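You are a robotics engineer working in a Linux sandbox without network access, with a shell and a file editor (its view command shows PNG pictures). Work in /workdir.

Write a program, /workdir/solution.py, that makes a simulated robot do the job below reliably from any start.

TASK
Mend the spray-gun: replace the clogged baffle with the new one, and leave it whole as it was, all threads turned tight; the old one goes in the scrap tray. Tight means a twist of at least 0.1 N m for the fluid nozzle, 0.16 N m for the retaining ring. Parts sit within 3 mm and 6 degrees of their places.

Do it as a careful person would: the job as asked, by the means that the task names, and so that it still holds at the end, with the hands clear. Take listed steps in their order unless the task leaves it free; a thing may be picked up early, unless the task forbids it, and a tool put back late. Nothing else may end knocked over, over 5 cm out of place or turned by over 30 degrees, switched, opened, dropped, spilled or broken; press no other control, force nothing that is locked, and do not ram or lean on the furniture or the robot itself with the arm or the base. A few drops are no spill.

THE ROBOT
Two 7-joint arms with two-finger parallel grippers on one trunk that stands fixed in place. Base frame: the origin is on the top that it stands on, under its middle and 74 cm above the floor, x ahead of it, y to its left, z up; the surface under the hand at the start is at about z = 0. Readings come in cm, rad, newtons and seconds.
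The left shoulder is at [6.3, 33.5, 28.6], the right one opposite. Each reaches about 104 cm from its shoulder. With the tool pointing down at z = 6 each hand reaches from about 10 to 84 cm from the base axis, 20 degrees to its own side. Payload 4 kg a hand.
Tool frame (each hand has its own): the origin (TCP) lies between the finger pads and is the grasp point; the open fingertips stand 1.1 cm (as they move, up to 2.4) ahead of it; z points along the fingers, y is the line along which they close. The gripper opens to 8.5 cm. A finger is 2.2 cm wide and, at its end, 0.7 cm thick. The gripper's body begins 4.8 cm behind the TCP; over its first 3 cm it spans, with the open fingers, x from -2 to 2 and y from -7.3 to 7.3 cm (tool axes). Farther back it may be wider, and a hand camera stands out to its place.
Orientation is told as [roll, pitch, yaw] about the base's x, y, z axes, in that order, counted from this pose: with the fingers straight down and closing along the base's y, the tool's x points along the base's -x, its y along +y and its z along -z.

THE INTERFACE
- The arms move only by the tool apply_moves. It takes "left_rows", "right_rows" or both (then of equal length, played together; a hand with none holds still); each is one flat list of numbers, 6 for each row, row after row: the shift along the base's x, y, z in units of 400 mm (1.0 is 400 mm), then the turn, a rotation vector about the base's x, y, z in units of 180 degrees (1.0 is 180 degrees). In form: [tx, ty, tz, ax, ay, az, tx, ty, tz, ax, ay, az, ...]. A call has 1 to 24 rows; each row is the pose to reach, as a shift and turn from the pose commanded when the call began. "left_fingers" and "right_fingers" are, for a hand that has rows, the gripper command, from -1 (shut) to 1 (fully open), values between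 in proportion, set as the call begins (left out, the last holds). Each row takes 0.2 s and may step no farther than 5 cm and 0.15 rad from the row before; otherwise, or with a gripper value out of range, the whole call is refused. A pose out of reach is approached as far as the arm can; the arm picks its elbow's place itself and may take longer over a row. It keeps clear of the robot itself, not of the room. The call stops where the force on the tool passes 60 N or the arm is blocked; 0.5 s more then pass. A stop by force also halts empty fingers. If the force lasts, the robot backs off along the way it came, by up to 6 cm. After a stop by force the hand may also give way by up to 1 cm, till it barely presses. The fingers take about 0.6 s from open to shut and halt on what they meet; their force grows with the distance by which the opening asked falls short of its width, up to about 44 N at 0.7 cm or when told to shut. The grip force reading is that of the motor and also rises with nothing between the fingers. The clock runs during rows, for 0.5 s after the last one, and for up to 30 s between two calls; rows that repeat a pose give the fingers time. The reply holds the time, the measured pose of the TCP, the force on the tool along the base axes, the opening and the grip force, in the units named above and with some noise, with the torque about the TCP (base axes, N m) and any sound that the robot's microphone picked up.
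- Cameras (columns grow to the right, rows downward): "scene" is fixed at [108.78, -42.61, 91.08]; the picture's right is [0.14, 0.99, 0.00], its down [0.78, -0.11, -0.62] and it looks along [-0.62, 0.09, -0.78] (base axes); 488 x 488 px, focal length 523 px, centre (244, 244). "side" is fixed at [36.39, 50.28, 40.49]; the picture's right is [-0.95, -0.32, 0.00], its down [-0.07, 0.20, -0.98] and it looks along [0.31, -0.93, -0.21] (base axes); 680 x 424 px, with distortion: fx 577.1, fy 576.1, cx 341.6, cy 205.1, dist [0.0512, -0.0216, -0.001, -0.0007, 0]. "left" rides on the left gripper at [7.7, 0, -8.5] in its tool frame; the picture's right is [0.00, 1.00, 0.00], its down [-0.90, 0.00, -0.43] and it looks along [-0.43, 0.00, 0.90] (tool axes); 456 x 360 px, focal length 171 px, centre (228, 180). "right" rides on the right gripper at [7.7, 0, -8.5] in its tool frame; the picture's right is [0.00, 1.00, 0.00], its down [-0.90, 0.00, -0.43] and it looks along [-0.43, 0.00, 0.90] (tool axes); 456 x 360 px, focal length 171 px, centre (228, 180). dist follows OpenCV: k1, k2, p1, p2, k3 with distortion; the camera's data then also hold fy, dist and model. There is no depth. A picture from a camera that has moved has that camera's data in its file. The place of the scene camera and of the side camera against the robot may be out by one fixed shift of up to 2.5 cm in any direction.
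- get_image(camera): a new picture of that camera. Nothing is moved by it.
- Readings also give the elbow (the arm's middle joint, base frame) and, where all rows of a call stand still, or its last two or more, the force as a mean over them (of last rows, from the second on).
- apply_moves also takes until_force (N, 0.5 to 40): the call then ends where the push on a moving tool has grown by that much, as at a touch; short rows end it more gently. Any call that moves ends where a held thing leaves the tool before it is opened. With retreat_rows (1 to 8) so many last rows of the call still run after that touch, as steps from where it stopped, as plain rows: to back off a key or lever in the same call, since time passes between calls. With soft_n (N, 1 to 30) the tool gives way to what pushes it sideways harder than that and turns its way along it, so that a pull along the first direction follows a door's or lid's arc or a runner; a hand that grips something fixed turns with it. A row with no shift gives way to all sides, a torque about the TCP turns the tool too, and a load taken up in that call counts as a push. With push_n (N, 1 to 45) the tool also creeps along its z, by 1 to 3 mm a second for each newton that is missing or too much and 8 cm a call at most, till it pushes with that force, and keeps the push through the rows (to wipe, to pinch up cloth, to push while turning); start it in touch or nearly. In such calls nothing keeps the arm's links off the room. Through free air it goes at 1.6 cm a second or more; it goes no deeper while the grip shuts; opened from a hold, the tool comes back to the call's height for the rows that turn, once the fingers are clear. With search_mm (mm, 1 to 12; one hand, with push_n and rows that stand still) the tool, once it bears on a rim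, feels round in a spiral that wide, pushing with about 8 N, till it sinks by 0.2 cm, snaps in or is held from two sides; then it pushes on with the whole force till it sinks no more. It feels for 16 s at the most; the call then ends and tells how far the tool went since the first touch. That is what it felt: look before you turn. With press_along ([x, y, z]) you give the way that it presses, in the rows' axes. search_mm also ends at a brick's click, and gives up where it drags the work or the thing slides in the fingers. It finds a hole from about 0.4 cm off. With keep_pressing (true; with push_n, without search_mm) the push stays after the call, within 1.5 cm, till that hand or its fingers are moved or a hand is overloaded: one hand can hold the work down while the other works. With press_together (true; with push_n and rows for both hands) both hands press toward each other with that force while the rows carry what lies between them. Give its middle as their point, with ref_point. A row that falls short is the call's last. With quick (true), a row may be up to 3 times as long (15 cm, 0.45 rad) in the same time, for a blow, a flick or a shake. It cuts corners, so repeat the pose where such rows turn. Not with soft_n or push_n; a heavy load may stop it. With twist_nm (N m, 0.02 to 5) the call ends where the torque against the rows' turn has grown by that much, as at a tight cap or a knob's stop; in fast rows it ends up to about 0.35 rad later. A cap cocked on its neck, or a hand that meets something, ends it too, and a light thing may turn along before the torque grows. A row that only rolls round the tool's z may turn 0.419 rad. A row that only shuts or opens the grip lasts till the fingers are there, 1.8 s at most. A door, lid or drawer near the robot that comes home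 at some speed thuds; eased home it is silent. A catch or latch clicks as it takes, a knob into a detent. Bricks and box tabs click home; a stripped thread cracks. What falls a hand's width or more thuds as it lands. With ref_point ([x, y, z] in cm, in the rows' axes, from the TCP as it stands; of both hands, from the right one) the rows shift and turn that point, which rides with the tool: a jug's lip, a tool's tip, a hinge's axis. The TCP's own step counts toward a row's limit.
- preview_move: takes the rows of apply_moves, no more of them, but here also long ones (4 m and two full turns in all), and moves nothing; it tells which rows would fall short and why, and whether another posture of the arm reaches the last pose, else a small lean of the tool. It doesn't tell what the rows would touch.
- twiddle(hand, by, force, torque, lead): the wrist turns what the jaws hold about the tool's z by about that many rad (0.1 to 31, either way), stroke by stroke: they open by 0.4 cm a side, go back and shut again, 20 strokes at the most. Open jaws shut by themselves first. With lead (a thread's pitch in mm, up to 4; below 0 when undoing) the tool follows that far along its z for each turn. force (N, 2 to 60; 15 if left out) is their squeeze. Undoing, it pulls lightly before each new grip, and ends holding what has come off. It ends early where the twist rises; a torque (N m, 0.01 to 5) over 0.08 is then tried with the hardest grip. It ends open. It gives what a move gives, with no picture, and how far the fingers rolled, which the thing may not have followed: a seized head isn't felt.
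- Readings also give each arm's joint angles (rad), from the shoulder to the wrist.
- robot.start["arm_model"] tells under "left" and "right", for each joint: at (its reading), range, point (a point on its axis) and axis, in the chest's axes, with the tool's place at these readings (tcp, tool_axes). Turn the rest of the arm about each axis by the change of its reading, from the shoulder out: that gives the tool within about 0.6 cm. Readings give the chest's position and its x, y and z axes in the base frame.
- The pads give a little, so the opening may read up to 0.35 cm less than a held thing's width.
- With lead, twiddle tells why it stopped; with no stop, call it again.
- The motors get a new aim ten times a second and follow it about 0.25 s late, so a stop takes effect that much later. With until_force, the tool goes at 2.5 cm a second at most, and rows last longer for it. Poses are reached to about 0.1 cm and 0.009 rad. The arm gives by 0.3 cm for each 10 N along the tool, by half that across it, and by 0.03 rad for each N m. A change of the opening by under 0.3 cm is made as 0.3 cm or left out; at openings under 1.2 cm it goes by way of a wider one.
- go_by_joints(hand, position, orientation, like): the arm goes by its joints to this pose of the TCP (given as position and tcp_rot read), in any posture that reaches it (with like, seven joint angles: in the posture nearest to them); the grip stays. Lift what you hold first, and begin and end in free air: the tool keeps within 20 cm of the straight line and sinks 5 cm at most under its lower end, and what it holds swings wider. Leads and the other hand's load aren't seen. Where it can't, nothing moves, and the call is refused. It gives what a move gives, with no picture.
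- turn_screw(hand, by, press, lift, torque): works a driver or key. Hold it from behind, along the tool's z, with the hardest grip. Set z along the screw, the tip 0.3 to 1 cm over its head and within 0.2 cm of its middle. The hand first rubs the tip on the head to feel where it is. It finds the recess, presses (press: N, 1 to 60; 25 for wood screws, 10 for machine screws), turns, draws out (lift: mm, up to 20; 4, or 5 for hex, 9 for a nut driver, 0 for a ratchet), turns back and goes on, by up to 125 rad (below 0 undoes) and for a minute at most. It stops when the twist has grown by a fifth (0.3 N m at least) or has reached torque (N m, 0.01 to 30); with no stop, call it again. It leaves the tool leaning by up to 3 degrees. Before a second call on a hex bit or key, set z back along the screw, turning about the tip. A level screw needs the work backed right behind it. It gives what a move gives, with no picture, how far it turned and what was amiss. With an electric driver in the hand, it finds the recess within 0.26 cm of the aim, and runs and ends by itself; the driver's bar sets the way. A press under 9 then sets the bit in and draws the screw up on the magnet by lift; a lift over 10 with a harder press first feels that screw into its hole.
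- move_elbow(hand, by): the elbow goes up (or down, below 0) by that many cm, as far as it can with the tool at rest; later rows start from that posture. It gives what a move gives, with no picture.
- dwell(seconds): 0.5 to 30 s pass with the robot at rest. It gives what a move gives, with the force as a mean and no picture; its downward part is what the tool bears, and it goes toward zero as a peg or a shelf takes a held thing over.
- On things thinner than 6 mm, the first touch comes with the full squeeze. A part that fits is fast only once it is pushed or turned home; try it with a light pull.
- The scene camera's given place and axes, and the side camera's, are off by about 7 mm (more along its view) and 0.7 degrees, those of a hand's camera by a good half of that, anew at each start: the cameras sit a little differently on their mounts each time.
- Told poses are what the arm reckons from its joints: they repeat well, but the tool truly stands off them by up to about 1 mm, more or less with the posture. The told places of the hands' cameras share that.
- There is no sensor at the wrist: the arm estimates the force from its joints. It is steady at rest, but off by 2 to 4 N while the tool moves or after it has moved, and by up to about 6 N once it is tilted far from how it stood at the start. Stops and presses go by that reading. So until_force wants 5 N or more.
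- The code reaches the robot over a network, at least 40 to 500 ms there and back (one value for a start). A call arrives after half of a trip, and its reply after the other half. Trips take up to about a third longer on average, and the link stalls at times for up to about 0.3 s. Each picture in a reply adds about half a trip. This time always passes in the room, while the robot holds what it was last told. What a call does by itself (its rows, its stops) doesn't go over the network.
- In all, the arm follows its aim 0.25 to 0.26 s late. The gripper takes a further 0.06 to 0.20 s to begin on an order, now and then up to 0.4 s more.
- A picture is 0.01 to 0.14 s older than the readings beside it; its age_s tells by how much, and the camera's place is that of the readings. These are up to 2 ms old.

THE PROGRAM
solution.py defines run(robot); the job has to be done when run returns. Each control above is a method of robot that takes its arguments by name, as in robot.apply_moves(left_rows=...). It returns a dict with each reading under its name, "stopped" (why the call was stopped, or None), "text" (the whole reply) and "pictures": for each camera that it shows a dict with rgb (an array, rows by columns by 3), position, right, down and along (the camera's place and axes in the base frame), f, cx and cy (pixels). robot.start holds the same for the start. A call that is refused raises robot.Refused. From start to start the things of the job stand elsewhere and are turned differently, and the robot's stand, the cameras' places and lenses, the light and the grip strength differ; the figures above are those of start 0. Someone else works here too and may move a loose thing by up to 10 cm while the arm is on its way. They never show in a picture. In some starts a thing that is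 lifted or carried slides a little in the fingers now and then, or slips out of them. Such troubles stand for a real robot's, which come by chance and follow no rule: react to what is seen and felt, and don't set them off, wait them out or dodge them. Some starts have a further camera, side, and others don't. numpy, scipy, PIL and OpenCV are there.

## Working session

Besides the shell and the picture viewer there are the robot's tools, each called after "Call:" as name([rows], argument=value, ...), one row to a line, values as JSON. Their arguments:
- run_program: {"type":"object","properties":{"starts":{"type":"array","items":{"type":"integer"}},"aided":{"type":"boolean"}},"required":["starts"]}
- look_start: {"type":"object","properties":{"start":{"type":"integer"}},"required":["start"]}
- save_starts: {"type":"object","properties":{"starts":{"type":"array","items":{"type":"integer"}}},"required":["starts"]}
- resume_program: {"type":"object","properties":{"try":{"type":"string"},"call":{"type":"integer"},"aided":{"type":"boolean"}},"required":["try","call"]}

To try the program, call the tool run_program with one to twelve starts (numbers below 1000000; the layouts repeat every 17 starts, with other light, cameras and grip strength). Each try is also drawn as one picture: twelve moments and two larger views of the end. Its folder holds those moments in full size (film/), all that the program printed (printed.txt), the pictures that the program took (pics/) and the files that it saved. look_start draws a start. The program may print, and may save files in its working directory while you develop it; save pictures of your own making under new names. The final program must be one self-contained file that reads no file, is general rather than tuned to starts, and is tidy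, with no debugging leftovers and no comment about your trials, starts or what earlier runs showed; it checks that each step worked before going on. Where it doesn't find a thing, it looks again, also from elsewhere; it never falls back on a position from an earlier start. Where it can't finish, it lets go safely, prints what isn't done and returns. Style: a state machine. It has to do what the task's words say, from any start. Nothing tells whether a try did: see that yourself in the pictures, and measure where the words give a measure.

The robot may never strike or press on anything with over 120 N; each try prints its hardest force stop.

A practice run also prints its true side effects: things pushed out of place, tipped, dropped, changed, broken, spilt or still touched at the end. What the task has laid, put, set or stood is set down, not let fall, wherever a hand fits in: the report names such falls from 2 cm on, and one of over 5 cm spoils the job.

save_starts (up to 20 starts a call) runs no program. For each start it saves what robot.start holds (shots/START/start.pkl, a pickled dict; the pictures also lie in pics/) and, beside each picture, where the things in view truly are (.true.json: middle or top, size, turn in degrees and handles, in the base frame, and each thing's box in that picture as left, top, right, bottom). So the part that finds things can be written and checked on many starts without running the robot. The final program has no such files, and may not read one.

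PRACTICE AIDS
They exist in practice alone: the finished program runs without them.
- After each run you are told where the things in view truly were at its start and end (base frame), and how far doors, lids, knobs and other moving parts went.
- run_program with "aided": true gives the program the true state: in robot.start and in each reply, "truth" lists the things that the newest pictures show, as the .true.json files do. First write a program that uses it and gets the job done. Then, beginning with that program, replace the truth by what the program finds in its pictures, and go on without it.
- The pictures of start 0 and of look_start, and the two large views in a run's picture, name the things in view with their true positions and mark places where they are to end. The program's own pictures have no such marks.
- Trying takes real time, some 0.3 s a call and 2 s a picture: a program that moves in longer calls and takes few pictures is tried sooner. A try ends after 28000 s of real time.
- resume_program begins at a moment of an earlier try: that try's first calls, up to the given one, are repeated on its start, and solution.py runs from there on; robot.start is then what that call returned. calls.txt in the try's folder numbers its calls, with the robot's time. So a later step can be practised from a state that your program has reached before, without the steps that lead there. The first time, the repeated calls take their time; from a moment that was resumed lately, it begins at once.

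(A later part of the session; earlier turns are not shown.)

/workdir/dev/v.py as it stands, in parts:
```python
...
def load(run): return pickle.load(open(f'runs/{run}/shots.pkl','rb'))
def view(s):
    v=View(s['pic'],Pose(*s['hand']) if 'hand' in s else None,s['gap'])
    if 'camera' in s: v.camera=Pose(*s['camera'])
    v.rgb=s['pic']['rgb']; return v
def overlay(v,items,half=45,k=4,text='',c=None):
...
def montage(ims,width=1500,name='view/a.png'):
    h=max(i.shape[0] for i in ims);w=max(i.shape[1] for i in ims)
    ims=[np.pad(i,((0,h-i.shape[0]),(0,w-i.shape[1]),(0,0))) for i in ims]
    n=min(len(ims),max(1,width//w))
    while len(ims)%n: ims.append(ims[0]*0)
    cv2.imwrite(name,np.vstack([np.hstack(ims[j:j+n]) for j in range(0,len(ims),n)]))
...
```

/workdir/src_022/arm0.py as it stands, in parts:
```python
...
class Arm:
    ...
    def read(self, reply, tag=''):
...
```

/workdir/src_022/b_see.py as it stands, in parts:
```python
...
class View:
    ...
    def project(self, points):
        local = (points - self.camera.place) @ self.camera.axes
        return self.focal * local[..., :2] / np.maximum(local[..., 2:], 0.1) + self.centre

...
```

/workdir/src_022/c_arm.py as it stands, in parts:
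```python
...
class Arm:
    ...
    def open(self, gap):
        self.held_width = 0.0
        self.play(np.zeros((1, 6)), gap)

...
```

Call:
run_program(starts=[52,53,54,55,56,57,58,59,60,61], aided=true)

```text
start 52: the program ran to its end; ended at 1200 s after 487 calls; force stops 0; side effects: none; picture: runs/025_start52/film.png
truly, at the start (base frame, cm): new baffle middle [71.4, -38.5, 1.7], turned 161.0 degrees; air cap middle [54.1, -37.1, 16.8], turned 135.0 degrees; retaining ring middle [54.1, -37.1, 14.7], turned 135.0 degrees; gun scrap top [63.8, -50.5, 1.6], turned 133.0 degrees; leaflet middle [33.7, -51.0, 13.3], turned 134.0 degrees; clamped spray gun middle [51.2, -34.2, 7.7], turned 135.0 degrees
truly, at the end (base frame, cm): new baffle middle [54.2, -37.1, 14.7], turned 165.0 degrees; air cap middle [54.2, -37.1, 16.8], turned -46.0 degrees; retaining ring middle [54.2, -37.1, 14.7], turned 124.0 degrees; clogged baffle middle [64.1, -50.5, 2.1], turned 135.0 degrees; gun scrap top [63.8, -50.5, 1.6], turned 133.0 degrees; clamped spray gun middle [51.3, -34.2, 7.7], turned 135.0 degrees; spray gun work board middle [55.5, -33.6, 1.3], turned 135.0 degrees; scrap tray middle [63.8, -50.5, 2.5], turned 133.0 degrees; leaflet middle [31.9, -52.1, 13.3], turned 131.0 degrees
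DROP air cap gun 63; DROP air cap high 121; Done: the new baffle is in, both threads are tight and the old baffle is in the tray.
fin0 sur4 | uns33 par48 | sea68 exa77 sea95 exa107 sea126 exa139 par172 sea179 exa192 sea195 exa207 par219 sea230 exa242 par251 | uns267 res290 | scr307 | mou325 | mou341 | tig354 | mou410 | mou425 | ali433 | tig440 | ins480 real 2311
{'new baffl': ([54.2, -37.1, 14.7], 165.0, 0), 'fluid noz': ([54.2, -37.1, 15.4], 108.0, 0), 'clogged b': ([64.1, -50.5, 2.1], 135.0, 0)}

start 53: the program ran to its end; ended at 528 s after 162 calls; force stops 0; side effects: gun air cap on the floor; picture: runs/025_start53/film.png
truly, at the start (base frame, cm): new baffle middle [66.1, -33.9, 1.7], turned 16.0 degrees; air cap middle [54.1, -37.1, 16.8], turned 135.0 degrees; retaining ring middle [54.1, -37.1, 14.7], turned 135.0 degrees; gun scrap top [67.9, -57.2, 1.6], turned 135.0 degrees
truly, at the end (base frame, cm): new baffle middle [66.1, -33.9, 1.7], turned 16.0 degrees; air cap middle [95.7, 6.6, -72.6], turned 135.0 degrees; fluid nozzle middle [54.1, -37.1, 15.4], turned 135.0 degrees; retaining ring middle [45.1, -14.5, 2.5], turned 124.0 degrees; clogged baffle middle [54.1, -37.1, 14.7], turned 135.0 degrees; gun scrap top [67.9, -57.2, 1.6], turned 135.0 degrees; clamped spray gun middle [51.2, -34.2, 7.7], turned 135.0 degrees; spray gun work board middle [55.5, -33.6, 1.3], turned 135.0 degrees; leaflet middle [39.2, -61.4, 13.3], turned 140.0 degrees
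DROP air cap gun 61; Not done: the air cap is not to be seen. Left to do or to check: park the air cap, rest the fluid nozzle, scrap the clogged baffle, mount the new baffle, mount the fluid nozzle, tighten the fluid nozzle, mount the air cap, mount the retaining ring, align the air cap, tighten the retaining ring.
fin0 sur4 | uns31 par46 | sea66 exa76 sea81 exa93 sea97 exa110 sea114 exa126 sea130 real 1136
{'new baffl': ([66.1, -33.9, 1.7], 16.0, 0), 'fluid noz': ([54.1, -37.1, 15.4], 135.0, 0), 'clogged b': ([54.1, -37.1, 14.7], 135.0, 0)}

start 54: the program ran to its end; ended at 1100 s after 484 calls; force stops 0; side effects: none; picture: runs/025_start54/film.png
truly, at the start (base frame, cm): new baffle middle [72.6, -37.0, 1.7], turned -102.0 degrees; air cap middle [54.1, -37.1, 16.8], turned 135.0 degrees; retaining ring middle [54.1, -37.1, 14.7], turned 135.0 degrees; gun scrap top [72.4, -53.1, 1.6], turned 67.0 degrees; leaflet middle [32.8, -53.9, 13.3], turned 136.0 degrees; clamped spray gun middle [51.2, -34.2, 7.7], turned 135.0 degrees; spray gun work board middle [55.5, -33.6, 1.3], turned 135.0 degrees
truly, at the end (base frame, cm): new baffle middle [54.2, -37.0, 14.7], turned -147.0 degrees; air cap middle [54.3, -37.0, 16.8], turned -46.0 degrees; retaining ring middle [54.2, -37.0, 14.7], turned 124.0 degrees; clogged baffle middle [72.7, -53.3, 2.1], turned 57.0 degrees; gun scrap top [72.4, -53.1, 1.6], turned 67.0 degrees; clamped spray gun middle [51.3, -34.1, 7.7], turned 135.0 degrees; spray gun work board middle [55.6, -33.5, 1.3], turned 135.0 degrees; leaflet middle [32.7, -54.0, 13.3], turned 136.0 degrees; scrap tray middle [72.4, -53.1, 2.5], turned 67.0 degrees
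DROP air cap gun 59; DROP air cap high 86; Done: the new baffle is in, both threads are tight and the old baffle is in the tray.
fin0 sur4 | uns29 par44 | sea64 exa74 sea91 exa103 par116 sea124 exa136 sea139 exa151 par166 sea177 exa189 par201 | uns218 res241 | scr258 | mou276 | mou292 mou314 | tig335 | mou393 | mou408 | ali416 sea418 ali428 | tig437 | ins477 real 2136
{'new baffl': ([54.2, -37.0, 14.7], -147.0, 0), 'fluid noz': ([54.2, -37.0, 15.4], 112.0, 0), 'clogged b': ([72.7, -53.3, 2.1], 57.0, 0)}

start 55: the program ran to its end; ended at 501 s after 209 calls; force stops 0; side effects: none; picture: runs/025_start55/film.png
truly, at the start (base frame, cm): new baffle middle [64.4, -45.4, 1.7], turned -156.0 degrees; air cap middle [54.1, -37.1, 16.8], turned 135.0 degrees; retaining ring middle [54.1, -37.1, 14.7], turned 135.0 degrees; gun scrap top [74.1, -51.0, 1.6], turned -143.0 degrees; leaflet middle [36.7, -55.7, 13.3], turned 132.0 degrees
truly, at the end (base frame, cm): new baffle middle [54.1, -37.1, 14.7], turned 135.0 degrees; air cap middle [70.4, -37.3, 2.9], turned 135.0 degrees; fluid nozzle middle [41.3, -30.7, 3.1], turned 66.0 degrees; retaining ring middle [45.0, -14.6, 2.5], turned 124.0 degrees; clogged baffle middle [74.2, -51.4, 2.1], turned -149.0 degrees; gun scrap top [74.1, -51.0, 1.6], turned -143.0 degrees; clamped spray gun middle [51.2, -34.2, 7.7], turned 135.0 degrees; spray gun work board middle [55.5, -33.6, 1.3], turned 135.0 degrees; leaflet middle [36.7, -55.7, 13.3], turned 132.0 degrees
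DROP air cap gun 62; Not done: the place of the fluid nozzle is out of reach. Left to do or to check: mount the fluid nozzle, tighten the fluid nozzle, mount the air cap, mount the retaining ring, align the air cap, tighten the retaining ring.
fin0 sur4 | uns32 par47 | par69 | uns86 res109 | scr126 | sea150 exa160 mou173 | mou190 sea191 exa202 real 1076
{'new baffl': ([54.1, -37.1, 14.7], 135.0, 0), 'fluid noz': ([41.3, -30.7, 3.1], 66.0, 90), 'clogged b': ([74.2, -51.4, 2.1], -149.0, 0)}

start 56: the program ran to its end; ended at 927 s after 277 calls; force stops 0; side effects: gun air cap on the floor; picture: runs/025_start56/film.png
truly, at the start (base frame, cm): new baffle middle [76.7, -46.5, 1.7], turned -14.0 degrees; air cap middle [57.6, -40.6, 16.8], turned 135.0 degrees; retaining ring middle [57.6, -40.6, 14.7], turned 135.0 degrees; gun scrap top [67.2, -52.4, 1.6], turned 58.0 degrees; leaflet middle [41.0, -66.8, 13.3], turned 144.0 degrees; clamped spray gun middle [54.7, -37.7, 7.7], turned 135.0 degrees
truly, at the end (base frame, cm): new baffle middle [76.7, -46.5, 1.7], turned -14.0 degrees; air cap middle [161.5, 47.6, -72.6], turned 79.0 degrees; fluid nozzle middle [57.7, -40.6, 15.4], turned 135.0 degrees; retaining ring middle [48.2, -18.3, 2.5], turned 126.0 degrees; clogged baffle middle [57.7, -40.6, 14.7], turned 135.0 degrees; gun scrap top [67.2, -52.4, 1.6], turned 58.0 degrees; clamped spray gun middle [54.7, -37.7, 7.7], turned 135.0 degrees; spray gun work board middle [59.1, -37.1, 1.3], turned 135.0 degrees; scrap tray middle [67.2, -52.4, 2.5], turned 58.0 degrees; leaflet middle [41.0, -66.8, 13.3], turned 144.0 degrees
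DROP air cap gun 60; Not done: the step SEARCH keeps failing. Left to do or to check: park the air cap, rest the fluid nozzle, scrap the clogged baffle, mount the new baffle, mount the fluid nozzle, tighten the fluid nozzle, mount the air cap, mount the retaining ring, align the air cap, tighten the retaining ring.
fin0 sur4 | uns30 par45 | sea65 sea87 sea108 sea130 sea151 exa161 sea166 exa178 sea182 sea206 sea228 sea250 real 1771
{'new baffl': ([76.7, -46.5, 1.7], -14.0, 0), 'fluid noz': ([57.7, -40.6, 15.4], 135.0, 0), 'clogged b': ([57.7, -40.6, 14.7], 135.0, 0)}

start 57: the program ran to its end; ended at 705 s after 347 calls; force stops 0; side effects: none; picture: runs/025_start57/film.png
truly, at the start (base frame, cm): new baffle middle [64.9, -44.5, 1.7], turned 109.0 degrees; air cap middle [54.1, -37.1, 16.8], turned 135.0 degrees; retaining ring middle [54.1, -37.1, 14.7], turned 135.0 degrees; gun scrap top [75.0, -51.1, 1.6], turned -57.0 degrees; leaflet middle [34.6, -54.1, 13.3], turned 130.0 degrees; clamped spray gun middle [51.2, -34.2, 7.7], turned 135.0 degrees; spray gun work board middle [55.5, -33.6, 1.3], turned 135.0 degrees
truly, at the end (base frame, cm): new baffle middle [54.1, -37.1, 14.7], turned 129.0 degrees; air cap middle [54.2, -37.1, 16.8], turned 134.0 degrees; retaining ring middle [54.2, -37.1, 14.7], turned 124.0 degrees; clogged baffle middle [75.1, -51.2, 2.1], turned 120.0 degrees; gun scrap top [75.1, -51.1, 1.6], turned -57.0 degrees; clamped spray gun middle [51.3, -34.2, 7.7], turned 135.0 degrees; spray gun work board middle [55.5, -33.6, 1.3], turned 135.0 degrees; leaflet middle [34.6, -54.1, 13.3], turned 130.0 degrees; scrap tray middle [75.1, -51.1, 2.5], turned -57.0 degrees
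DROP air cap gun 60; DROP air cap high 84; Done: the new baffle is in, both threads are tight and the old baffle is in the tray.
fin0 sur4 | uns30 par45 | sea65 exa75 sea89 exa102 par113 | uns128 res151 | scr168 | mou186 | mou203 | tig216 | mou272 | mou287 | ali295 | tig302 | ins340 real 1461
{'new baffl': ([54.1, -37.1, 14.7], 129.0, 0), 'fluid noz': ([54.2, -37.1, 15.4], 108.0, 0), 'clogged b': ([75.1, -51.2, 2.1], 120.0, 0)}

start 58: the program ran to its end; ended at 967 s after 453 calls; force stops 0; side effects: none; picture: runs/025_start58/film.png
truly, at the start (base frame, cm): new baffle middle [72.8, -37.6, 1.7], turned 1.0 degrees; air cap middle [54.1, -37.1, 16.8], turned 135.0 degrees; retaining ring middle [54.1, -37.1, 14.7], turned 135.0 degrees; gun scrap top [66.1, -48.9, 1.6], turned -142.0 degrees; leaflet middle [41.0, -63.2, 13.3], turned 140.0 degrees; clamped spray gun middle [51.2, -34.2, 7.7], turned 135.0 degrees
truly, at the end (base frame, cm): new baffle middle [54.1, -37.1, 14.7], turned -15.0 degrees; air cap middle [54.1, -37.2, 16.8], turned -47.0 degrees; retaining ring middle [54.1, -37.1, 14.7], turned 123.0 degrees; clogged baffle middle [66.2, -49.1, 2.1], turned 45.0 degrees; gun scrap top [66.1, -48.9, 1.6], turned -142.0 degrees; clamped spray gun middle [51.2, -34.2, 7.7], turned 135.0 degrees; spray gun work board middle [55.5, -33.6, 1.3], turned 135.0 degrees; scrap tray middle [66.1, -48.9, 2.5], turned -142.0 degrees; leaflet middle [41.0, -63.2, 13.3], turned 140.0 degrees
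DROP air cap gun 61; DROP air cap high 87; Done: the new baffle is in, both threads are tight and the old baffle is in the tray.
fin0 sur4 | uns31 par46 | sea66 exa75 sea92 exa103 par116 sea127 exa139 par150 | uns166 res189 | scr206 | sea223 exa233 par249 sea257 exa269 mou283 | mou299 | tig312 | mou371 | mou386 | ali394 ali400 | tig407 | ins446 real 1828
{'new baffl': ([54.1, -37.1, 14.7], -15.0, 0), 'fluid noz': ([54.1, -37.1, 15.4], 105.0, 0), 'clogged b': ([66.2, -49.1, 2.1], 45.0, 0)}

start 59: the program ran to its end; ended at 838 s after 267 calls; force stops 0; side effects: gun air cap on the floor; picture: runs/025_start59/film.png
truly, at the start (base frame, cm): new baffle middle [61.5, -31.4, 1.7], turned 113.0 degrees; air cap middle [54.1, -37.1, 16.8], turned 135.0 degrees; retaining ring middle [54.1, -37.1, 14.7], turned 135.0 degrees; gun scrap top [74.4, -50.3, 1.6], turned -115.0 degrees; clamped spray gun middle [51.2, -34.2, 7.7], turned 135.0 degrees; leaflet middle [38.5, -65.9, 13.3], turned 143.0 degrees; spray gun work board middle [55.5, -33.6, 1.3], turned 135.0 degrees
truly, at the end (base frame, cm): new baffle middle [61.5, -31.4, 1.7], turned 113.0 degrees; air cap middle [111.0, -35.8, -72.6], turned -146.0 degrees; fluid nozzle middle [54.1, -37.1, 15.4], turned 135.0 degrees; retaining ring middle [44.9, -14.4, 2.5], turned 124.0 degrees; clogged baffle middle [54.1, -37.1, 14.7], turned 135.0 degrees; gun scrap top [74.4, -50.3, 1.6], turned -115.0 degrees; clamped spray gun middle [51.2, -34.2, 7.7], turned 135.0 degrees; spray gun work board middle [55.5, -33.6, 1.3], turned 135.0 degrees; scrap tray middle [74.4, -50.3, 2.5], turned -115.0 degrees; leaflet middle [38.5, -65.9, 13.3], turned 143.0 degrees
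DROP air cap gun 61; Not done: the step SEARCH keeps failing. Left to do or to check: park the air cap, rest the fluid nozzle, scrap the clogged baffle, mount the new baffle, mount the fluid nozzle, tighten the fluid nozzle, mount the air cap, mount the retaining ring, align the air cap, tighten the retaining ring.
fin0 sur4 | uns31 par46 | sea66 exa75 sea79 sea103 sea126 sea149 exa159 sea164 sea187 exa196 sea200 sea224 exa234 sea239 real 1653
{'new baffl': ([61.5, -31.4, 1.7], 113.0, 0), 'fluid noz': ([54.1, -37.1, 15.4], 135.0, 0), 'clogged b': ([54.1, -37.1, 14.7], 135.0, 0)}

start 60: the program ran to its end; ended at 825 s after 388 calls; force stops 0; side effects: none; picture: runs/025_start60/film.png
truly, at the start (base frame, cm): new baffle middle [59.5, -50.4, 1.7], turned 98.0 degrees; air cap middle [54.1, -37.1, 16.8], turned 135.0 degrees; retaining ring middle [54.1, -37.1, 14.7], turned 135.0 degrees; gun scrap top [67.9, -57.3, 1.6], turned 135.0 degrees; leaflet middle [38.0, -61.0, 13.3], turned 141.0 degrees
truly, at the end (base frame, cm): new baffle middle [54.1, -37.1, 14.7], turned 165.0 degrees; air cap middle [54.1, -37.1, 16.8], turned 134.0 degrees; retaining ring middle [54.1, -37.1, 14.7], turned 123.0 degrees; clogged baffle middle [68.0, -57.2, 2.1], turned 147.0 degrees; gun scrap top [67.9, -57.3, 1.6], turned 135.0 degrees; clamped spray gun middle [51.2, -34.2, 7.7], turned 135.0 degrees; spray gun work board middle [55.5, -33.6, 1.3], turned 135.0 degrees; leaflet middle [38.0, -61.0, 13.3], turned 141.0 degrees; scrap tray middle [67.9, -57.3, 2.5], turned 135.0 degrees
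DROP air cap gun 60; DROP air cap high 87; Done: the new baffle is in, both threads are tight and the old baffle is in the tray.
fin0 sur4 | uns30 par45 | sea65 exa74 sea92 exa104 par119 sea127 exa139 par151 | uns166 res189 | scr206 | mou224 | mou240 | tig254 | mou309 | mou325 | ali333 | tig340 | ins381 real 1649
{'new baffl': ([54.1, -37.1, 14.7], 165.0, 0), 'fluid noz': ([54.1, -37.1, 15.4], 108.0, 0), 'clogged b': ([68.0, -57.2, 2.1], 147.0, 0)}

start 61: the program ran to its end; ended at 1027 s after 414 calls; force stops 0; side effects: gun air cap on the floor; picture: runs/025_start61/film.png
truly, at the start (base frame, cm): new baffle middle [58.8, -39.2, 1.7], turned 67.0 degrees; air cap middle [50.6, -33.6, 16.8], turned 135.0 degrees; retaining ring middle [50.6, -33.6, 14.7], turned 135.0 degrees; gun scrap top [71.6, -45.2, 1.6], turned -104.0 degrees; leaflet middle [38.0, -62.9, 13.3], turned 151.0 degrees; clamped spray gun middle [47.7, -30.7, 7.7], turned 135.0 degrees
truly, at the end (base frame, cm): new baffle middle [50.6, -33.6, 14.7], turned 151.0 degrees; air cap middle [171.9, 38.8, -72.6], turned 89.0 degrees; fluid nozzle middle [50.6, -33.6, 15.4], turned 107.0 degrees; retaining ring middle [41.3, -11.0, 2.5], turned 120.0 degrees; clogged baffle middle [71.9, -45.2, 2.1], turned 75.0 degrees; gun scrap top [71.7, -45.2, 1.6], turned -104.0 degrees; clamped spray gun middle [47.7, -30.7, 7.7], turned 135.0 degrees; spray gun work board middle [52.0, -30.0, 1.3], turned 135.0 degrees; scrap tray middle [71.7, -45.2, 2.5], turned -104.0 degrees; leaflet middle [38.0, -62.9, 13.3], turned 151.0 degrees
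DROP air cap gun 61; DROP air cap high 242; Not done: the step GRIP keeps failing. Left to do or to check: mount the air cap, mount the retaining ring, align the air cap, tighten the retaining ring.
fin0 sur4 | uns31 par46 | sea66 par82 | uns99 res122 | scr139 | mou157 | mou173 | tig185 | sea247 sea266 sea282 sea296 sea313 sea330 sea348 sea365 sea383 sea400 real 1879
{'new baffl': ([50.6, -33.6, 14.7], 151.0, 0), 'fluid noz': ([50.6, -33.6, 15.4], 107.0, 0), 'clogged b': ([71.9, -45.2, 2.1], 75.0, 0)}
```

```bash
cd /workdir && for r in 53 56 59; do echo "--- $r"; awk '/DROP/{f=1} f' runs/025_start$r/log.txt | grep -E "DROP|MOVED air|^==|NOTICE air|SIGHT|H air|heard" | cut -c1-190 | head -17; done; echo "--- 61";  awk '/DROP air cap high/{f=1} f' runs/025_start61/log.txt | grep -E "DROP|MOVED air|^==|NOTICE air|SIGHT|H air|heard" | cut -c1-190 | head -10
```

```text
--- 53
   DROP air cap gun
== LIFT air cap
      H air cap [ 0.04  0.04 -1.49] tilt 0 yaw -87 135.0 at [54.2, -37.0] [18.0, 21.3]
      H air cap [ 0.02  0.05 -1.47] tilt 0 yaw -87 135.0 at [55.0, -36.0] [20.5, 23.8]
64 [<module>] t=163.5 d=[0. 0. 0.] 0 p=[54.99, -35.93, 23.52] e=[   0.2   -0.2 -137.5] F=[-0.4, 1.1, 0.8] Mz=-0.11 gap=8.05 sw=-1 q7=0.829 heard: thud, thud
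      H air cap [-54.48  -3.92 -83.85] tilt 72 yaw -87 135.0 at [92.5, 3.4] [-62.5, -58.5]
65 [move] t=164.6 d=[0. 0. 5.] -0 p=[54.95, -35.91, 28.58] e=[   0.3   -0.1 -137.5] F=[0.5, -0.1, 1.2] Mz=-0.23 gap=8.05 sw=-1 q7=0.826 heard: thud
      H air cap [ -58.96   -4.33 -101.04] tilt 98 yaw -87 135.0 at [95.7, 6.6] [-74.4, -70.8]
      H air cap [ -59.06   -4.13 -100.94] tilt 98 yaw -87 135.0 at [95.7, 6.6] [-74.4, -70.8]
== SEARCH air cap
   NOTICE air cap True (array([ 54.62, -69.57,   1.38]), array([-0.46, -0.88, -0.14])) true [95.7, 6.6, -72.6] yaw 135.0 tilt 98 11s
== EXAMINE air cap
   NOTICE air cap False (array([ 54.62, -69.57,   1.38]), array([-0.46, -0.88, -0.14])) true [95.7, 6.6, -72.6] yaw 135.0 tilt 98 3s
== SEARCH air cap
   NOTICE air cap True (array([ 55.3 , -68.21,   1.39]), array([-0.96,  0.24, -0.14])) true [95.7, 6.6, -72.6] yaw 135.0 tilt 98 15s
== EXAMINE air cap
   NOTICE air cap False (array([ 55.3 , -68.21,   1.39]), array([-0.96,  0.24, -0.14])) true [95.7, 6.6, -72.6] yaw 135.0 tilt 98 2s
--- 56
   DROP air cap gun
== LIFT air cap
      H air cap [ 0.07  0.04 -1.43] tilt 0 yaw -91 135.0 at [57.7, -40.6] [18.0, 21.3]
      H air cap [ 0.02  0.01 -1.44] tilt 0 yaw -91 135.0 at [58.7, -40.0] [20.3, 23.7]
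63 [<module>] t=170.9 d=[0. 0. 0.] 0 p=[58.71, -40.0, 23.46] e=[  -0.2    0.1 -134.5] F=[-0.5, -0.3, 0.1] Mz=-0.05 gap=8.01 sw=4 q7=0.897 heard: thud, thud
      H air cap [-74.97   8.32 -94.49] tilt 58 yaw -50 176.0 at [117.1, 8.0] [-73.6, -68.1]
64 [move] t=172.1 d=[0. 0. 5.] -0 p=[58.7, -40.04, 28.53] e=[  -0.1    0.2 -134.5] F=[0.9, -1.5, -0.9] Mz=-0.04 gap=8.01 sw=4 q7=0.902 heard: thud
      H air cap [-141.84    7.28 -100.78] tilt 42 yaw -141 85.0 at [163.4, 56.5] [-74.2, -69.1]
      H air cap [-132.92   13.23 -101.31] tilt 98 yaw -149 77.0 at [161.2, 45.9] [-75.1, -70.1]
== SEARCH air cap
      MOVED air cap [161.2, 45.9, -72.6] 77.0 -> [161.5, 47.6, -72.6] 79.0 tilt 98
   NOTICE air cap False (array([ 57.68, -40.59,  16.81]), array([0., 0., 1.])) true [161.5, 47.6, -72.6] yaw 79.0 tilt 98 4s
   NOTICE air cap True (array([ 57.99, -41.14,  16.81]), array([0., 0., 1.])) true [161.5, 47.6, -72.6] yaw 79.0 tilt 98 38s
== GRIP air cap
   SIGHT air cap False score 0.73 [ 57.71 -39.57  16.81] yaw 178.9 tilt 0 tint [ 0.03 -0.02  0.12  0.02  0.51] true [161.5, 47.6, -72.6] yaw 79.0 tilt 98
== SEARCH air cap
   NOTICE air cap False (array([ 57.99, -41.14,  16.81]), array([0., 0., 1.])) true [161.5, 47.6, -72.6] yaw 79.0 tilt 98 12s
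--- 59
   DROP air cap gun
== LIFT air cap
      H air cap [ 0.04  0.08 -1.44] tilt 0 yaw -90 135.0 at [54.1, -37.1] [18.0, 21.3]
      H air cap [ 0.07  0.13 -1.45] tilt 0 yaw -85 140.0 at [55.2, -36.9] [20.4, 23.7]
64 [<module>] t=159.6 d=[0. 0. 0.] 0 p=[55.15, -36.8, 23.51] e=[  -0.1    0.1 -135.3] F=[-1.9, 2.1, 0.2] Mz=-0.1 gap=8.05 sw=7 q7=0.777 heard: thud
      H air cap [-31.17   5.04 -68.43] tilt 101 yaw -143 82.0 at [80.8, -18.3] [-47.0, -42.7]
65 [move] t=160.7 d=[0. 0. 5.] -0 p=[55.18, -36.79, 28.52] e=[   0.     0.2 -135.2] F=[-0.6, 0.2, 1.1] Mz=0.22 gap=8.05 sw=7 q7=0.787 heard: thud, thud, thud
      H air cap [ -30.36   55.2  -100.84] tilt 93 yaw 131 -4.0 at [115.9, -54.3] [-74.3, -70.1]
      H air cap [ -35.53   39.32 -101.07] tilt 98 yaw -168 57.0 at [108.1, -39.5] [-75.1, -70.1]
== SEARCH air cap
      MOVED air cap [108.1, -39.5, -72.6] 57.0 -> [112.8, -34.6, -72.6] -143.0 tilt 98
      MOVED air cap [112.8, -34.6, -72.6] -143.0 -> [111.0, -35.8, -72.6] -146.0 tilt 98
   NOTICE air cap True (array([ 54.41, -73.01,   1.41]), array([-0.22, -0.97, -0.14])) true [111.0, -35.8, -72.6] yaw -146.0 tilt 98 9s
== EXAMINE air cap
   NOTICE air cap False (array([ 54.41, -73.01,   1.41]), array([-0.22, -0.97, -0.14])) true [111.0, -35.8, -72.6] yaw -146.0 tilt 98 2s
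== SEARCH air cap
   NOTICE air cap False (array([ 54.41, -73.01,   1.41]), array([-0.22, -0.97, -0.14])) true [111.0, -35.8, -72.6] yaw -146.0 tilt 98 13s
--- 61
   DROP air cap high
== LIFT air cap
      H air cap [-0.    0.   -1.55] tilt 0 yaw -90 136.0 at [59.2, -48.3] [3.2, 6.5]
      H air cap [ 0.05  0.06 -1.52] tilt 14 yaw -90 136.0 at [59.5, -48.1] [10.6, 14.6]
245 [<module>] t=504.3 d=[0. 0. 0.] 0 p=[59.25, -48.31, 14.07] e=[   0.3   14.6 -134. ] F=[1.5, -0.2, -0.4] Mz=-0.09 gap=8.03 sw=18 q7=1.107 heard: thud
      H air cap [-12.03  -5.85 -14.96] tilt 98 yaw -3 -137.0 at [65.8, -33.2] [0.5, 4.7]
      H air cap [-22.67   0.17 -23.54] tilt 70 yaw -166 60.0 at [78.8, -28.5] [0.0, 4.2]
247 [<module>] t=506.7 d=[0. 0. 0.] 0 p=[59.2, -48.33, 19.1] e=[   0.3   14.6 -134. ] F=[1.8, -0.1, -0.7] Mz=0.07 gap=0.0 sw=17 q7=1.101 heard: thud, thud
      H air cap [-117.67   15.5  -124.38] tilt 71 yaw 117 -17.0 at [171.7, 44.9] [-74.0, -69.0]
== SEARCH air cap
```

```bash
cd /workdir && awk '/^18[5-9] /{f=1} f' runs/025_start55/log.txt | cut -c1-240 | head -50; cat dev/v.py
```

```text
185 [grip/travel/descend] t=437.5 d=[  0.     0.   -13.28] 0 p=[39.61, -27.57, 10.21] e=[  0.   -0.3 179.6] F=[-0.2, 0.7, 1.4] Mz=0.13 gap=3.28 sw=-7 q7=0.061
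186 pic 42 right
   SIGHT fluid nozzle True score 1.61 [ 39.55 -27.58   3.29] yaw -87.7 tilt 0 tint [ 0.44  0.15 -0.08 -0.18  0.33] true [39.6, -27.6, 3.3] yaw 91.0 tilt 0
187 [grip/descend] t=440.3 d=[-0.02 -0.02 -4.5 ] 3 p=[39.58, -27.55, 5.72] e=[  -0.3    0.2 -177.9] F=[-0.6, -0.9, 1.6] Mz=0.09 gap=3.28 sw=-6 q7=0.159
188 pic 43 right
   SIGHT fluid nozzle True score 1.88 [ 39.57 -27.59   3.29] yaw -89.4 tilt 0 tint [ 0.4   0.15 -0.01  0.02  0.42] true [39.6, -27.6, 3.3] yaw 91.0 tilt 0
189 [grip/close] t=441.9 d=[0. 0. 0.] 0 p=[39.57, -27.55, 5.69] e=[  -0.3    0.2 -177.9] F=[-0.7, -0.8, 1.6] Mz=0.09 gap=1.68 sw=-6 q7=0.159
== LIFT fluid nozzle
190 [lift] t=443.6 d=[0.   0.   1.98] -0 p=[39.61, -27.55, 7.7] e=[  -0.3    0.2 -177.9] F=[-1.4, 0.3, -1.8] Mz=-0.05 gap=1.68 sw=-6 q7=0.133
      H fluid nozzle [-0.08 -0.03 -2.4 ] tilt 1 yaw -91 91.0 at [39.7, -27.5] [3.2, 7.4]
== MOUNT fluid nozzle
191 [mount/travel/move] t=445.3 d=[ 0.    0.   15.81] 0 p=[39.55, -27.55, 22.15] e=[   0.    -0.1 -178. ] F=[-0.3, 0.9, -0.7] Mz=-0.03 gap=0.0 sw=-4 q7=-0.04 heard: thud stopped in row 6 (right hand): the held thing left the tool; the comma
      H fluid nozzle [ -1.68   3.21 -19.05] tilt 90 yaw -116 66.0 at [41.3, -30.7] [2.2, 4.1]
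== SEARCH fluid nozzle
192 [search/open] t=446.6 d=[0. 0. 0.] 0 p=[39.57, -27.54, 22.13] e=[   0.    -0.1 -178. ] F=[-0.7, 0.2, -0.5] Mz=0.0 gap=3.28 sw=-4 q7=-0.04
193 [seek/travel/move] t=451.3 d=[13.01 -8.16  9.81] -140 p=[52.59, -35.8, 31.99] e=[-0.3  0.2 41.7] F=[-1.8, -0.3, -0.5] Mz=-0.03 gap=8.53 sw=-23 q7=-2.059
194 elbow sw=-19 [52.56, -35.72, 31.92] 452.5 
195 pic 44 right
196 elbow sw=-13 [52.56, -35.73, 31.93] 454.1 
197 [seek/travel/move] t=457.4 d=[ 1.61 -1.26  0.05] 89 p=[54.21, -37.04, 31.99] e=[  0.2   0.  130.8] F=[0.6, -0.6, -3.0] Mz=0.03 gap=8.53 sw=-4 q7=-0.714
198 pic 45 right
199 [seek/travel/move] t=461.0 d=[-0.19  0.28 -0.03] 90 p=[53.98, -36.68, 31.99] e=[   0.3    0.2 -138.8] F=[2.6, -0.4, -0.3] Mz=0.06 gap=8.53 sw=5 q7=0.747
200 pic 46 right
201 [seek/travel/move] t=464.5 d=[-0.32 -0.37  0.03] 89 p=[53.64, -37.13, 32.0] e=[  0.4   0.  -49.8] F=[-0.4, 0.6, -0.8] Mz=-0.01 gap=8.53 sw=15 q7=2.199
202 pic 47 right
   GUN True [ 54.13 -37.12   1.2 ] 134.7 2.07
   NOTICE scrap tray True (array([ 74.14, -51.3 ,   2.45]), array([0., 0., 1.])) true [74.1, -51.0, 2.5] yaw -143.0 tilt 0 4s
      CANDS 1.97@[ 74.1 -51.3   2.4]/0 1.03@[ 73.9 -53.    2.4]/0 0.49@[ 90.1 -34.8   2.4]/0 0.47@[ 81.5 -29.6   2.4]/0
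   NOTICE fluid nozzle True (array([ 41.4 , -30.69,   3.43]), array([ 0.91, -0.4 ,  0.  ])) true [41.3, -30.7, 3.1] yaw 66.0 tilt 90 15s
      CANDS 1.01@[ 41.4 -30.7   3.4]/90 0.79@[ 41.1 -30.7   2.1]/90 0.72@[ 41.7 -30.7   3.3]/0 0.64@[ 40.2 -30.4   3.4]/90
== EXAMINE fluid nozzle
203 [examine/travel/move] t=482.8 d=[-14.75  10.77  -8.51] -11 p=[38.89, -26.31, 23.48] e=[ -0.1  -0.4 -60.2] F=[1.8, 0.7, -0.3] Mz=0.13 gap=3.32 sw=7 q7=1.763
204 [examine/travel/descend] t=489.2 d=[  0.01  -0.   -14.49] -0 p=[38.93, -26.26, 9.02] e=[  0.  -41.7 -60.4] F=[0.1, -0.3, -0.7] Mz=0.28 gap=3.32 sw=10 q7=0.257
205 pic 48 right
   NOTICE fluid nozzle True (array([ 42.33, -32.75,   2.17]), array([ 0.93, -0.37,  0.  ])) true [41.3, -30.7, 3.1] yaw 66.0 tilt 90 1s
      CANDS 0.84@[ 42.3 -32.8   2.2]/90 0.61@[ 41.7 -29.6   2. ]/90 0.55@[ 41.2 -28.5   2. ]/90 0.52@[ 41.1 -32.2   2.1]/90
== GRIP fluid nozzle
206 [give_up/open] t=490.9 d=[0. 0. 0.] 0 p=[38.94, -26.25, 9.04] e=[  0.  -41.6 -60.4] F=[0.1, -0.3, -0.7] Mz=0.26 gap=3.32 sw=10 q7=0.257
207 [give_up] t=500.8 d=[ 0.    0.   22.99] -0 p=[38.93, -26.26, 31.95] e=[ -0.2 -42.  -60.2] F=[1.7, -1.5, -2.5] Mz=0.03 gap=3.32 sw=5 q7=0.963
208 pic 49 right
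209 pic 50 scene
import pickle,sys,time,glob
exec(''.join(open(f'src/{f}.py').read() for f in('a_head','b_see','c_arm')))
Pose.tilt=property(lambda s:np.arccos(np.clip(s.axes[2,2],-1,1)))
np.set_printoptions(suppress=True,precision=2,linewidth=200)
def load(run): return pickle.load(open(f'runs/{run}/shots.pkl','rb'))
def view(s):
    v=View(s['pic'],Pose(*s['hand']) if 'hand' in s else None,s['gap'])
    if 'camera' in s: v.camera=Pose(*s['camera'])
    v.rgb=s['pic']['rgb']; return v
def overlay(v,items,half=45,k=4,text='',c=None):
    if c is None: c=v.project(items[0][1].carry(items[0][0].middle)) if items and half<150 else v.centre
    o=c-half
    im=cv2.warpAffine(v.rgb[:,:,::-1].copy(),np.array([[k,0,-o[0]*k],[0,k,-o[1]*k]]),(int(2*half*k),int(2*half*k)),flags=cv2.INTER_CUBIC)
    for shape,pose in items:
        for q in (v.project(pose.carry(v.edges(shape,pose)[:,:3]))-o)*k:
            cv2.circle(im,(int(q[0]*16),int(q[1]*16)),8,(255,0,255),-1,cv2.LINE_AA,4)
    cv2.putText(im,text,(3,14),0,.45,(0,0,0),3);cv2.putText(im,text,(3,14),0,.45,(0,255,255),1)
    return im
def montage(ims,width=1500,name='view/a.png'):
    h=max(i.shape[0] for i in ims);w=max(i.shape[1] for i in ims)
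    ims=[np.pad(i,((0,h-i.shape[0]),(0,w-i.shape[1]),(0,0))) for i in ims]
    n=min(len(ims),max(1,width//w))
    while len(ims)%n: ims.append(ims[0]*0)
    cv2.imwrite(name,np.vstack([np.hstack(ims[j:j+n]) for j in range(0,len(ims),n)]))
if __name__=='__main__':
    half,k=float(sys.argv[1]),float(sys.argv[2]); ims=[]
    for a in sys.argv[3:]:
        run,idx=a.split(':'); S=load(run)
        for i in idx.split(','):
            s=S[int(i)]; best={}
            for f in s['fits']:
                if f[0] and (f[0] not in best or f[3]>best[f[0]][3]): best[f[0]]=f
            ims.append(overlay(view(s),[(globals()[f[0]],Pose(f[1],f[2])) for f in best.values()],half,k,f"{run[4:]}:{i} {s['tag']} "+' '.join(f'{f[3]:.2f}' for f in best.values())))
    montage(ims)
```

```bash
cd /workdir && cat > /tmp/v1.py <<'E'
exec(open('dev/v.py').read().split("if __name__")[0])
S=load('025_start55'); ims=[]
for i in (44,45,46,47,48):
    v=view(S[i]); t=S[i]['truth']['fluid nozzle']
    ims.append(overlay(v,[],40 if i<48 else 80,6 if i<48 else 3,str(i),c=v.project(np.array(t['centre']))))
print(t, S[47].get('notice')[-1]['world']['block'])
montage(ims)
E
python /tmp/v1.py; cat src/b_see.py
```

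```text
{'name': 'fluid nozzle', 'centre': [41.3, -30.7, 3.1], 'size': [1.7, 1.9, 4.2], 'yaw': 66.0, 'tilt': 90, 'foot_top_z': [2.2, 4.1]} (array([ 39.58, -27.6 ,   1.2 ]), array([[ 0.7 , -0.72,  0.  ],
       [ 0.72,  0.7 ,  0.  ],
       [ 0.  ,  0.  ,  1.  ]]), np.False_)
# -------------------------------------------------------------------- seeing

class View:
    """A picture with its camera, and the hand that is in its foreground."""

    def __init__(self, picture, hand=None, gap=0.0):
        self.told = told_camera(picture)
        self.camera = self.told
        self.hand, self.gap = hand, gap
        self.focal = picture["f"]
        self.centre = np.array([picture["cx"], picture["cy"]]) - 0.5
        rgb = np.asarray(picture["rgb"], np.float32) + 10
        self.colour = np.dstack([np.log(cv2.GaussianBlur(rgb, (0, 0), 0.8)), np.zeros_like(rgb[..., 0])])
        self.open = np.zeros(rgb.shape[:2], np.uint8)
        self.open[2:int(0.82 * len(rgb)) if hand else -2, 2:-2] = 1
        grey = np.sqrt(rgb).mean(2, keepdims=True)
        self.vivid = cv2.GaussianBlur(grey + 5 * cv2.GaussianBlur(np.sqrt(rgb) - grey, (0, 0), 1), (0, 0), 0.6)
        # Edge strength with the doubled angle of its direction, so that it does
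        # not matter which side of an edge is the lighter one.
        fine = cv2.resize(self.vivid, None, fx=2, fy=2, interpolation=cv2.INTER_CUBIC)
        dy, dx = np.gradient(fine, 0.5, axis=(0, 1))
        energy = (dx * dx + dy * dy).sum(2) + 1e-6
        weight = np.log1p(energy / 0.09) / (2 * energy)
        self.fields = {0: np.dstack([(dy * dy - dx * dx).sum(2) * weight, -2 * (dx * dy).sum(2) * weight])}

    def project(self, points):
        local = (points - self.camera.place) @ self.camera.axes
        return self.focal * local[..., :2] / np.maximum(local[..., 2:], 0.1) + self.centre

    @staticmethod
    def sample(image, pixels):
        grid = np.clip(pixels, -9, 9999).astype(np.float32).reshape(-1, *pixels.shape[-2:])
        return cv2.remap(image, grid, None, cv2.INTER_LINEAR).reshape(pixels.shape[:-1] + image.shape[2:])

    def compare(self, earlier):
        """Note where the picture differs from an earlier one, taking all in it to lie in the board's plane."""
        rows, columns = np.indices(self.open.shape)
        rays = np.dstack([(np.dstack([columns, rows]) - self.centre) / self.focal, np.ones_like(rows)])
        depth = (self.camera.z - BOARD_Z) / np.maximum(-rays @ self.camera.axes[2], 0.1)
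        pixels = earlier.project(self.camera.carry(rays * depth[..., None]))
        before, valid = self.sample(earlier.vivid, pixels), self.sample(earlier.open, pixels) > 0
        exposure = np.linalg.lstsq(before[valid], self.vivid[valid], rcond=None)[0]
        change = np.tanh(np.linalg.norm(self.vivid - before @ exposure, axis=2) / 6) * valid
        self.colour[..., 3] = cv2.morphologyEx(change, cv2.MORPH_OPEN, np.ones((3, 3)))

    def patch(self, points):
        outline = cv2.convexHull(self.project(points).round().astype(np.int32))
        return cv2.fillConvexPoly(np.zeros_like(self.open), outline, 1)

    def without(self, things):
        """The view less what lies behind these things, each given as points that span it."""
        view = copy(self)
        for points in things:
            view.open = view.open * (cv2.dilate(self.patch(points), np.ones((3, 3))) == 0)
        return view

    def shows(self, points):
        """Which points are in the picture and not behind the fingers."""
        shown = self.sample(self.open, self.project(points)) > 0
        if self.hand:
            eye, points = (self.hand.inverse().carry(p) for p in (self.camera.place, points))
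            for x in np.linspace(-1.9, 1.9, 11):
                share = (x - eye[0]) / np.maximum(points[..., 0] - eye[0], 1e-3)
                crossing = eye + (points - eye) * share[..., None]
                aside = np.abs(crossing[..., 1]) - self.gap / 2
                above = crossing[..., 2] + finger_length(self.gap)
                shown &= ~((share < 1) & (above > (0 if abs(x) < 1.2 else 4.5))
                           & (aside > 0.05) & (aside < np.interp(above, [3, 4, 6], [0.8, 2, 5])))
        return shown

    def edges(self, shape, pose, floor=-np.inf):
        edges = shape.edges(pose.inverse().carry(self.camera.place))
        points = pose.carry(edges[:, :3])
        return edges[self.shows(points) & (points[:, 2] > floor)]

    def match(self, points, tangents, blur=0):
        """How strongly the picture has an edge along each tangent."""
        if blur not in self.fields:
            self.fields[blur] = cv2.resize(cv2.GaussianBlur(self.fields[0], (0, 0), 2 * blur), None, fx=0.5, fy=0.5)
        pixels = self.project(points)
        x, y = np.moveaxis(unit(self.project(points + 0.01 * tangents) - pixels), -1, 0)
        field = self.sample(self.fields[blur], pixels if blur else 2 * pixels + 0.5)
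        return field[..., 0] * (x * x - y * y) + field[..., 1] * 2 * x * y

    def contrast(self, points, tint):
        """By how much the thing that these points span has more of a tint than what is round it."""
        patch = self.patch(points)
        around = cv2.dilate(patch, np.ones((15, 15))) - cv2.dilate(patch, np.ones((5, 5)))
        inside, outside = (self.colour[mask * self.open > 0] @ tint for mask in (patch, around))
        if not (len(inside) and len(outside)):
            return 0.0
        return np.percentile(inside, 70) - np.median(outside)

    def ripple(self, points, count):
        """How strongly it gets dark and light again, count times, along a closed line of points."""
        darkness = self.sample(self.colour @ DARK, self.project(points))
        return abs(np.fft.rfft(darkness)[count]) / len(points)

    def bare(self, points):
        """Whether the area that these points span is all of one colour."""
        tints = self.colour[self.patch(points) * self.open > 0] @ np.c_[BLUE, GREEN, BRASS]
        return not len(tints) or np.percentile(np.abs(tints - np.median(tints, 0)).max(1), 97) < 0.35


def told_camera(picture):
    return Pose(picture["position"], np.c_[picture["right"], picture["down"], picture["along"]])


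def finger_length(gap):
    """How far the fingertips stand ahead of the TCP."""
    return np.interp(gap, [0, 4, 6, 8.5], [2.4, 2.2, 1.85, 1.1])


def leeway(shift, turn=(0, 0, 0), axes=np.eye(3)):
    """The ways in which a pose may be off: shifts along and turns (in degrees) about axes."""
    sizes = np.r_[shift, np.multiply(turn, DEG)]
    return (sizes[:, None] * np.kron(np.eye(2), axes.T))[sizes > 0]


def fit(shape, guess, views, ways, floor=-np.inf, blurs=(2, 2, 1, 1, 0.5, 0, 0, 0, 0, 0, 0)):
    """The pose near guess at which the shape's edges lie best on those of the views, and its score."""
    random = np.random.default_rng(0)
    mean, spread = np.zeros(len(ways)), np.eye(len(ways))
    weights = np.log(21 / np.arange(1, 21))
    pose, score = guess, 0.0
    for index, blur in enumerate(blurs):
        if index % 3 == 0:
            outlines = [view.edges(shape, pose, floor) for view in views]
            if sum(map(len, outlines)) < 0.2 * len(shape.creases):
                return guess, 0.0
        draws = np.vstack([mean, random.multivariate_normal(mean, spread, 160 if index else 480)])
        axes = guess.axes
        for amounts, way in zip(draws.T, ways):
            axes = spin(np.outer(amounts, way[3:])) @ axes
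        places = guess.carry(shape.middle) + draws @ ways[:, :3] - axes @ shape.middle
        rows = axes.transpose(0, 2, 1)
        scores = np.hstack([view.match(edges[:, :3] @ rows + places[:, None], edges[:, 3:] @ rows, blur)
                            for view, edges in zip(views, outlines) if len(edges)]).mean(1)
        elite = np.argsort(0.006 * (draws ** 2).sum(1) - scores)[:len(weights)]
        pose, score = Pose(places[elite[0]], axes[elite[0]]), scores[elite[0]]
        step = np.average(draws[elite], 0, weights) - mean
        spread = 0.8 * np.cov(draws[elite].T, aweights=weights) + 0.2 * spread + 0.3 * np.outer(step, step)
        mean = mean + step
    return pose, score


def best(found):
    return max(found, key=lambda find: find[1], default=(None, 0.0))


def best_fit(shape, guesses, views, ways):
    return best(fit(shape, guess, views, ways) for guess in guesses)


def spots(views, tint, radius, area, count=5):
    """The places in a level area where a disc stands out most by its tint."""
    x, y = np.meshgrid(*(np.arange(*bounds, radius / 4) for bounds in area.bounds[:2]))
    grid = area.frame.carry(np.dstack([x, y, np.full_like(x, area.bounds[2, 0])]))
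    distance = np.hypot(*np.mgrid[-7:8, -7:8])
    kernels = [part / part.sum() for part in (distance <= 4, (distance > 5.2) & (distance <= 7.2))]
    total, seen = np.zeros_like(x), np.zeros_like(x)
    for view in views:
        shown = view.shows(grid).astype(float)
        tinted = view.sample(view.colour @ tint, view.project(grid)) * shown
        shares = [cv2.filter2D(shown, -1, kernel) for kernel in kernels]
        inside, outside = (cv2.filter2D(tinted, -1, kernel) / np.maximum(share, 0.1)
                           for kernel, share in zip(kernels, shares))
        valid = np.minimum(*shares) > 0.4
        seen += valid
        total += np.clip(inside - outside, -1, 1) * valid
    total /= seen + 1
    places = []
    while len(places) < count and total.max() > 0.04:
        places.append(grid.reshape(-1, 3)[total.argmax()])
        total[np.linalg.norm(grid - places[-1], axis=2) < 2 * radius] = 0
    return places


def find_head(view, around, reach):
    """The likeliest pose of the gun's head, a brass cap in a blue ring, and its score."""
    found = []
    for tint, z, radius in ((BLUE, 1.8, 2.2), (BRASS, 4.0, 1.2)):
        area = Box(Pose(around).at_height(HEAD_Z), -reach, reach, -reach, reach, z, z)
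        for place in spots([view], tint, radius, area):
            guesses = [upright(place, yaw).at_height(HEAD_Z) for yaw in (0, 60 * DEG, 120 * DEG)]
            pose, score = best_fit(HEAD, guesses, [view], leeway((0.8, 0.8, 0), (0, 0, 25)))
            ring, cap = (np.median(view.sample(view.colour @ BLUE, view.project(pose.carry(points))))
                         for points in (circle(2.6, 1.85, 24), circle(4.06, 0.8, 24)))
            found.append((pose, score * np.clip((ring - cap) / 0.8, 0, 1)))
    return best(found)
```

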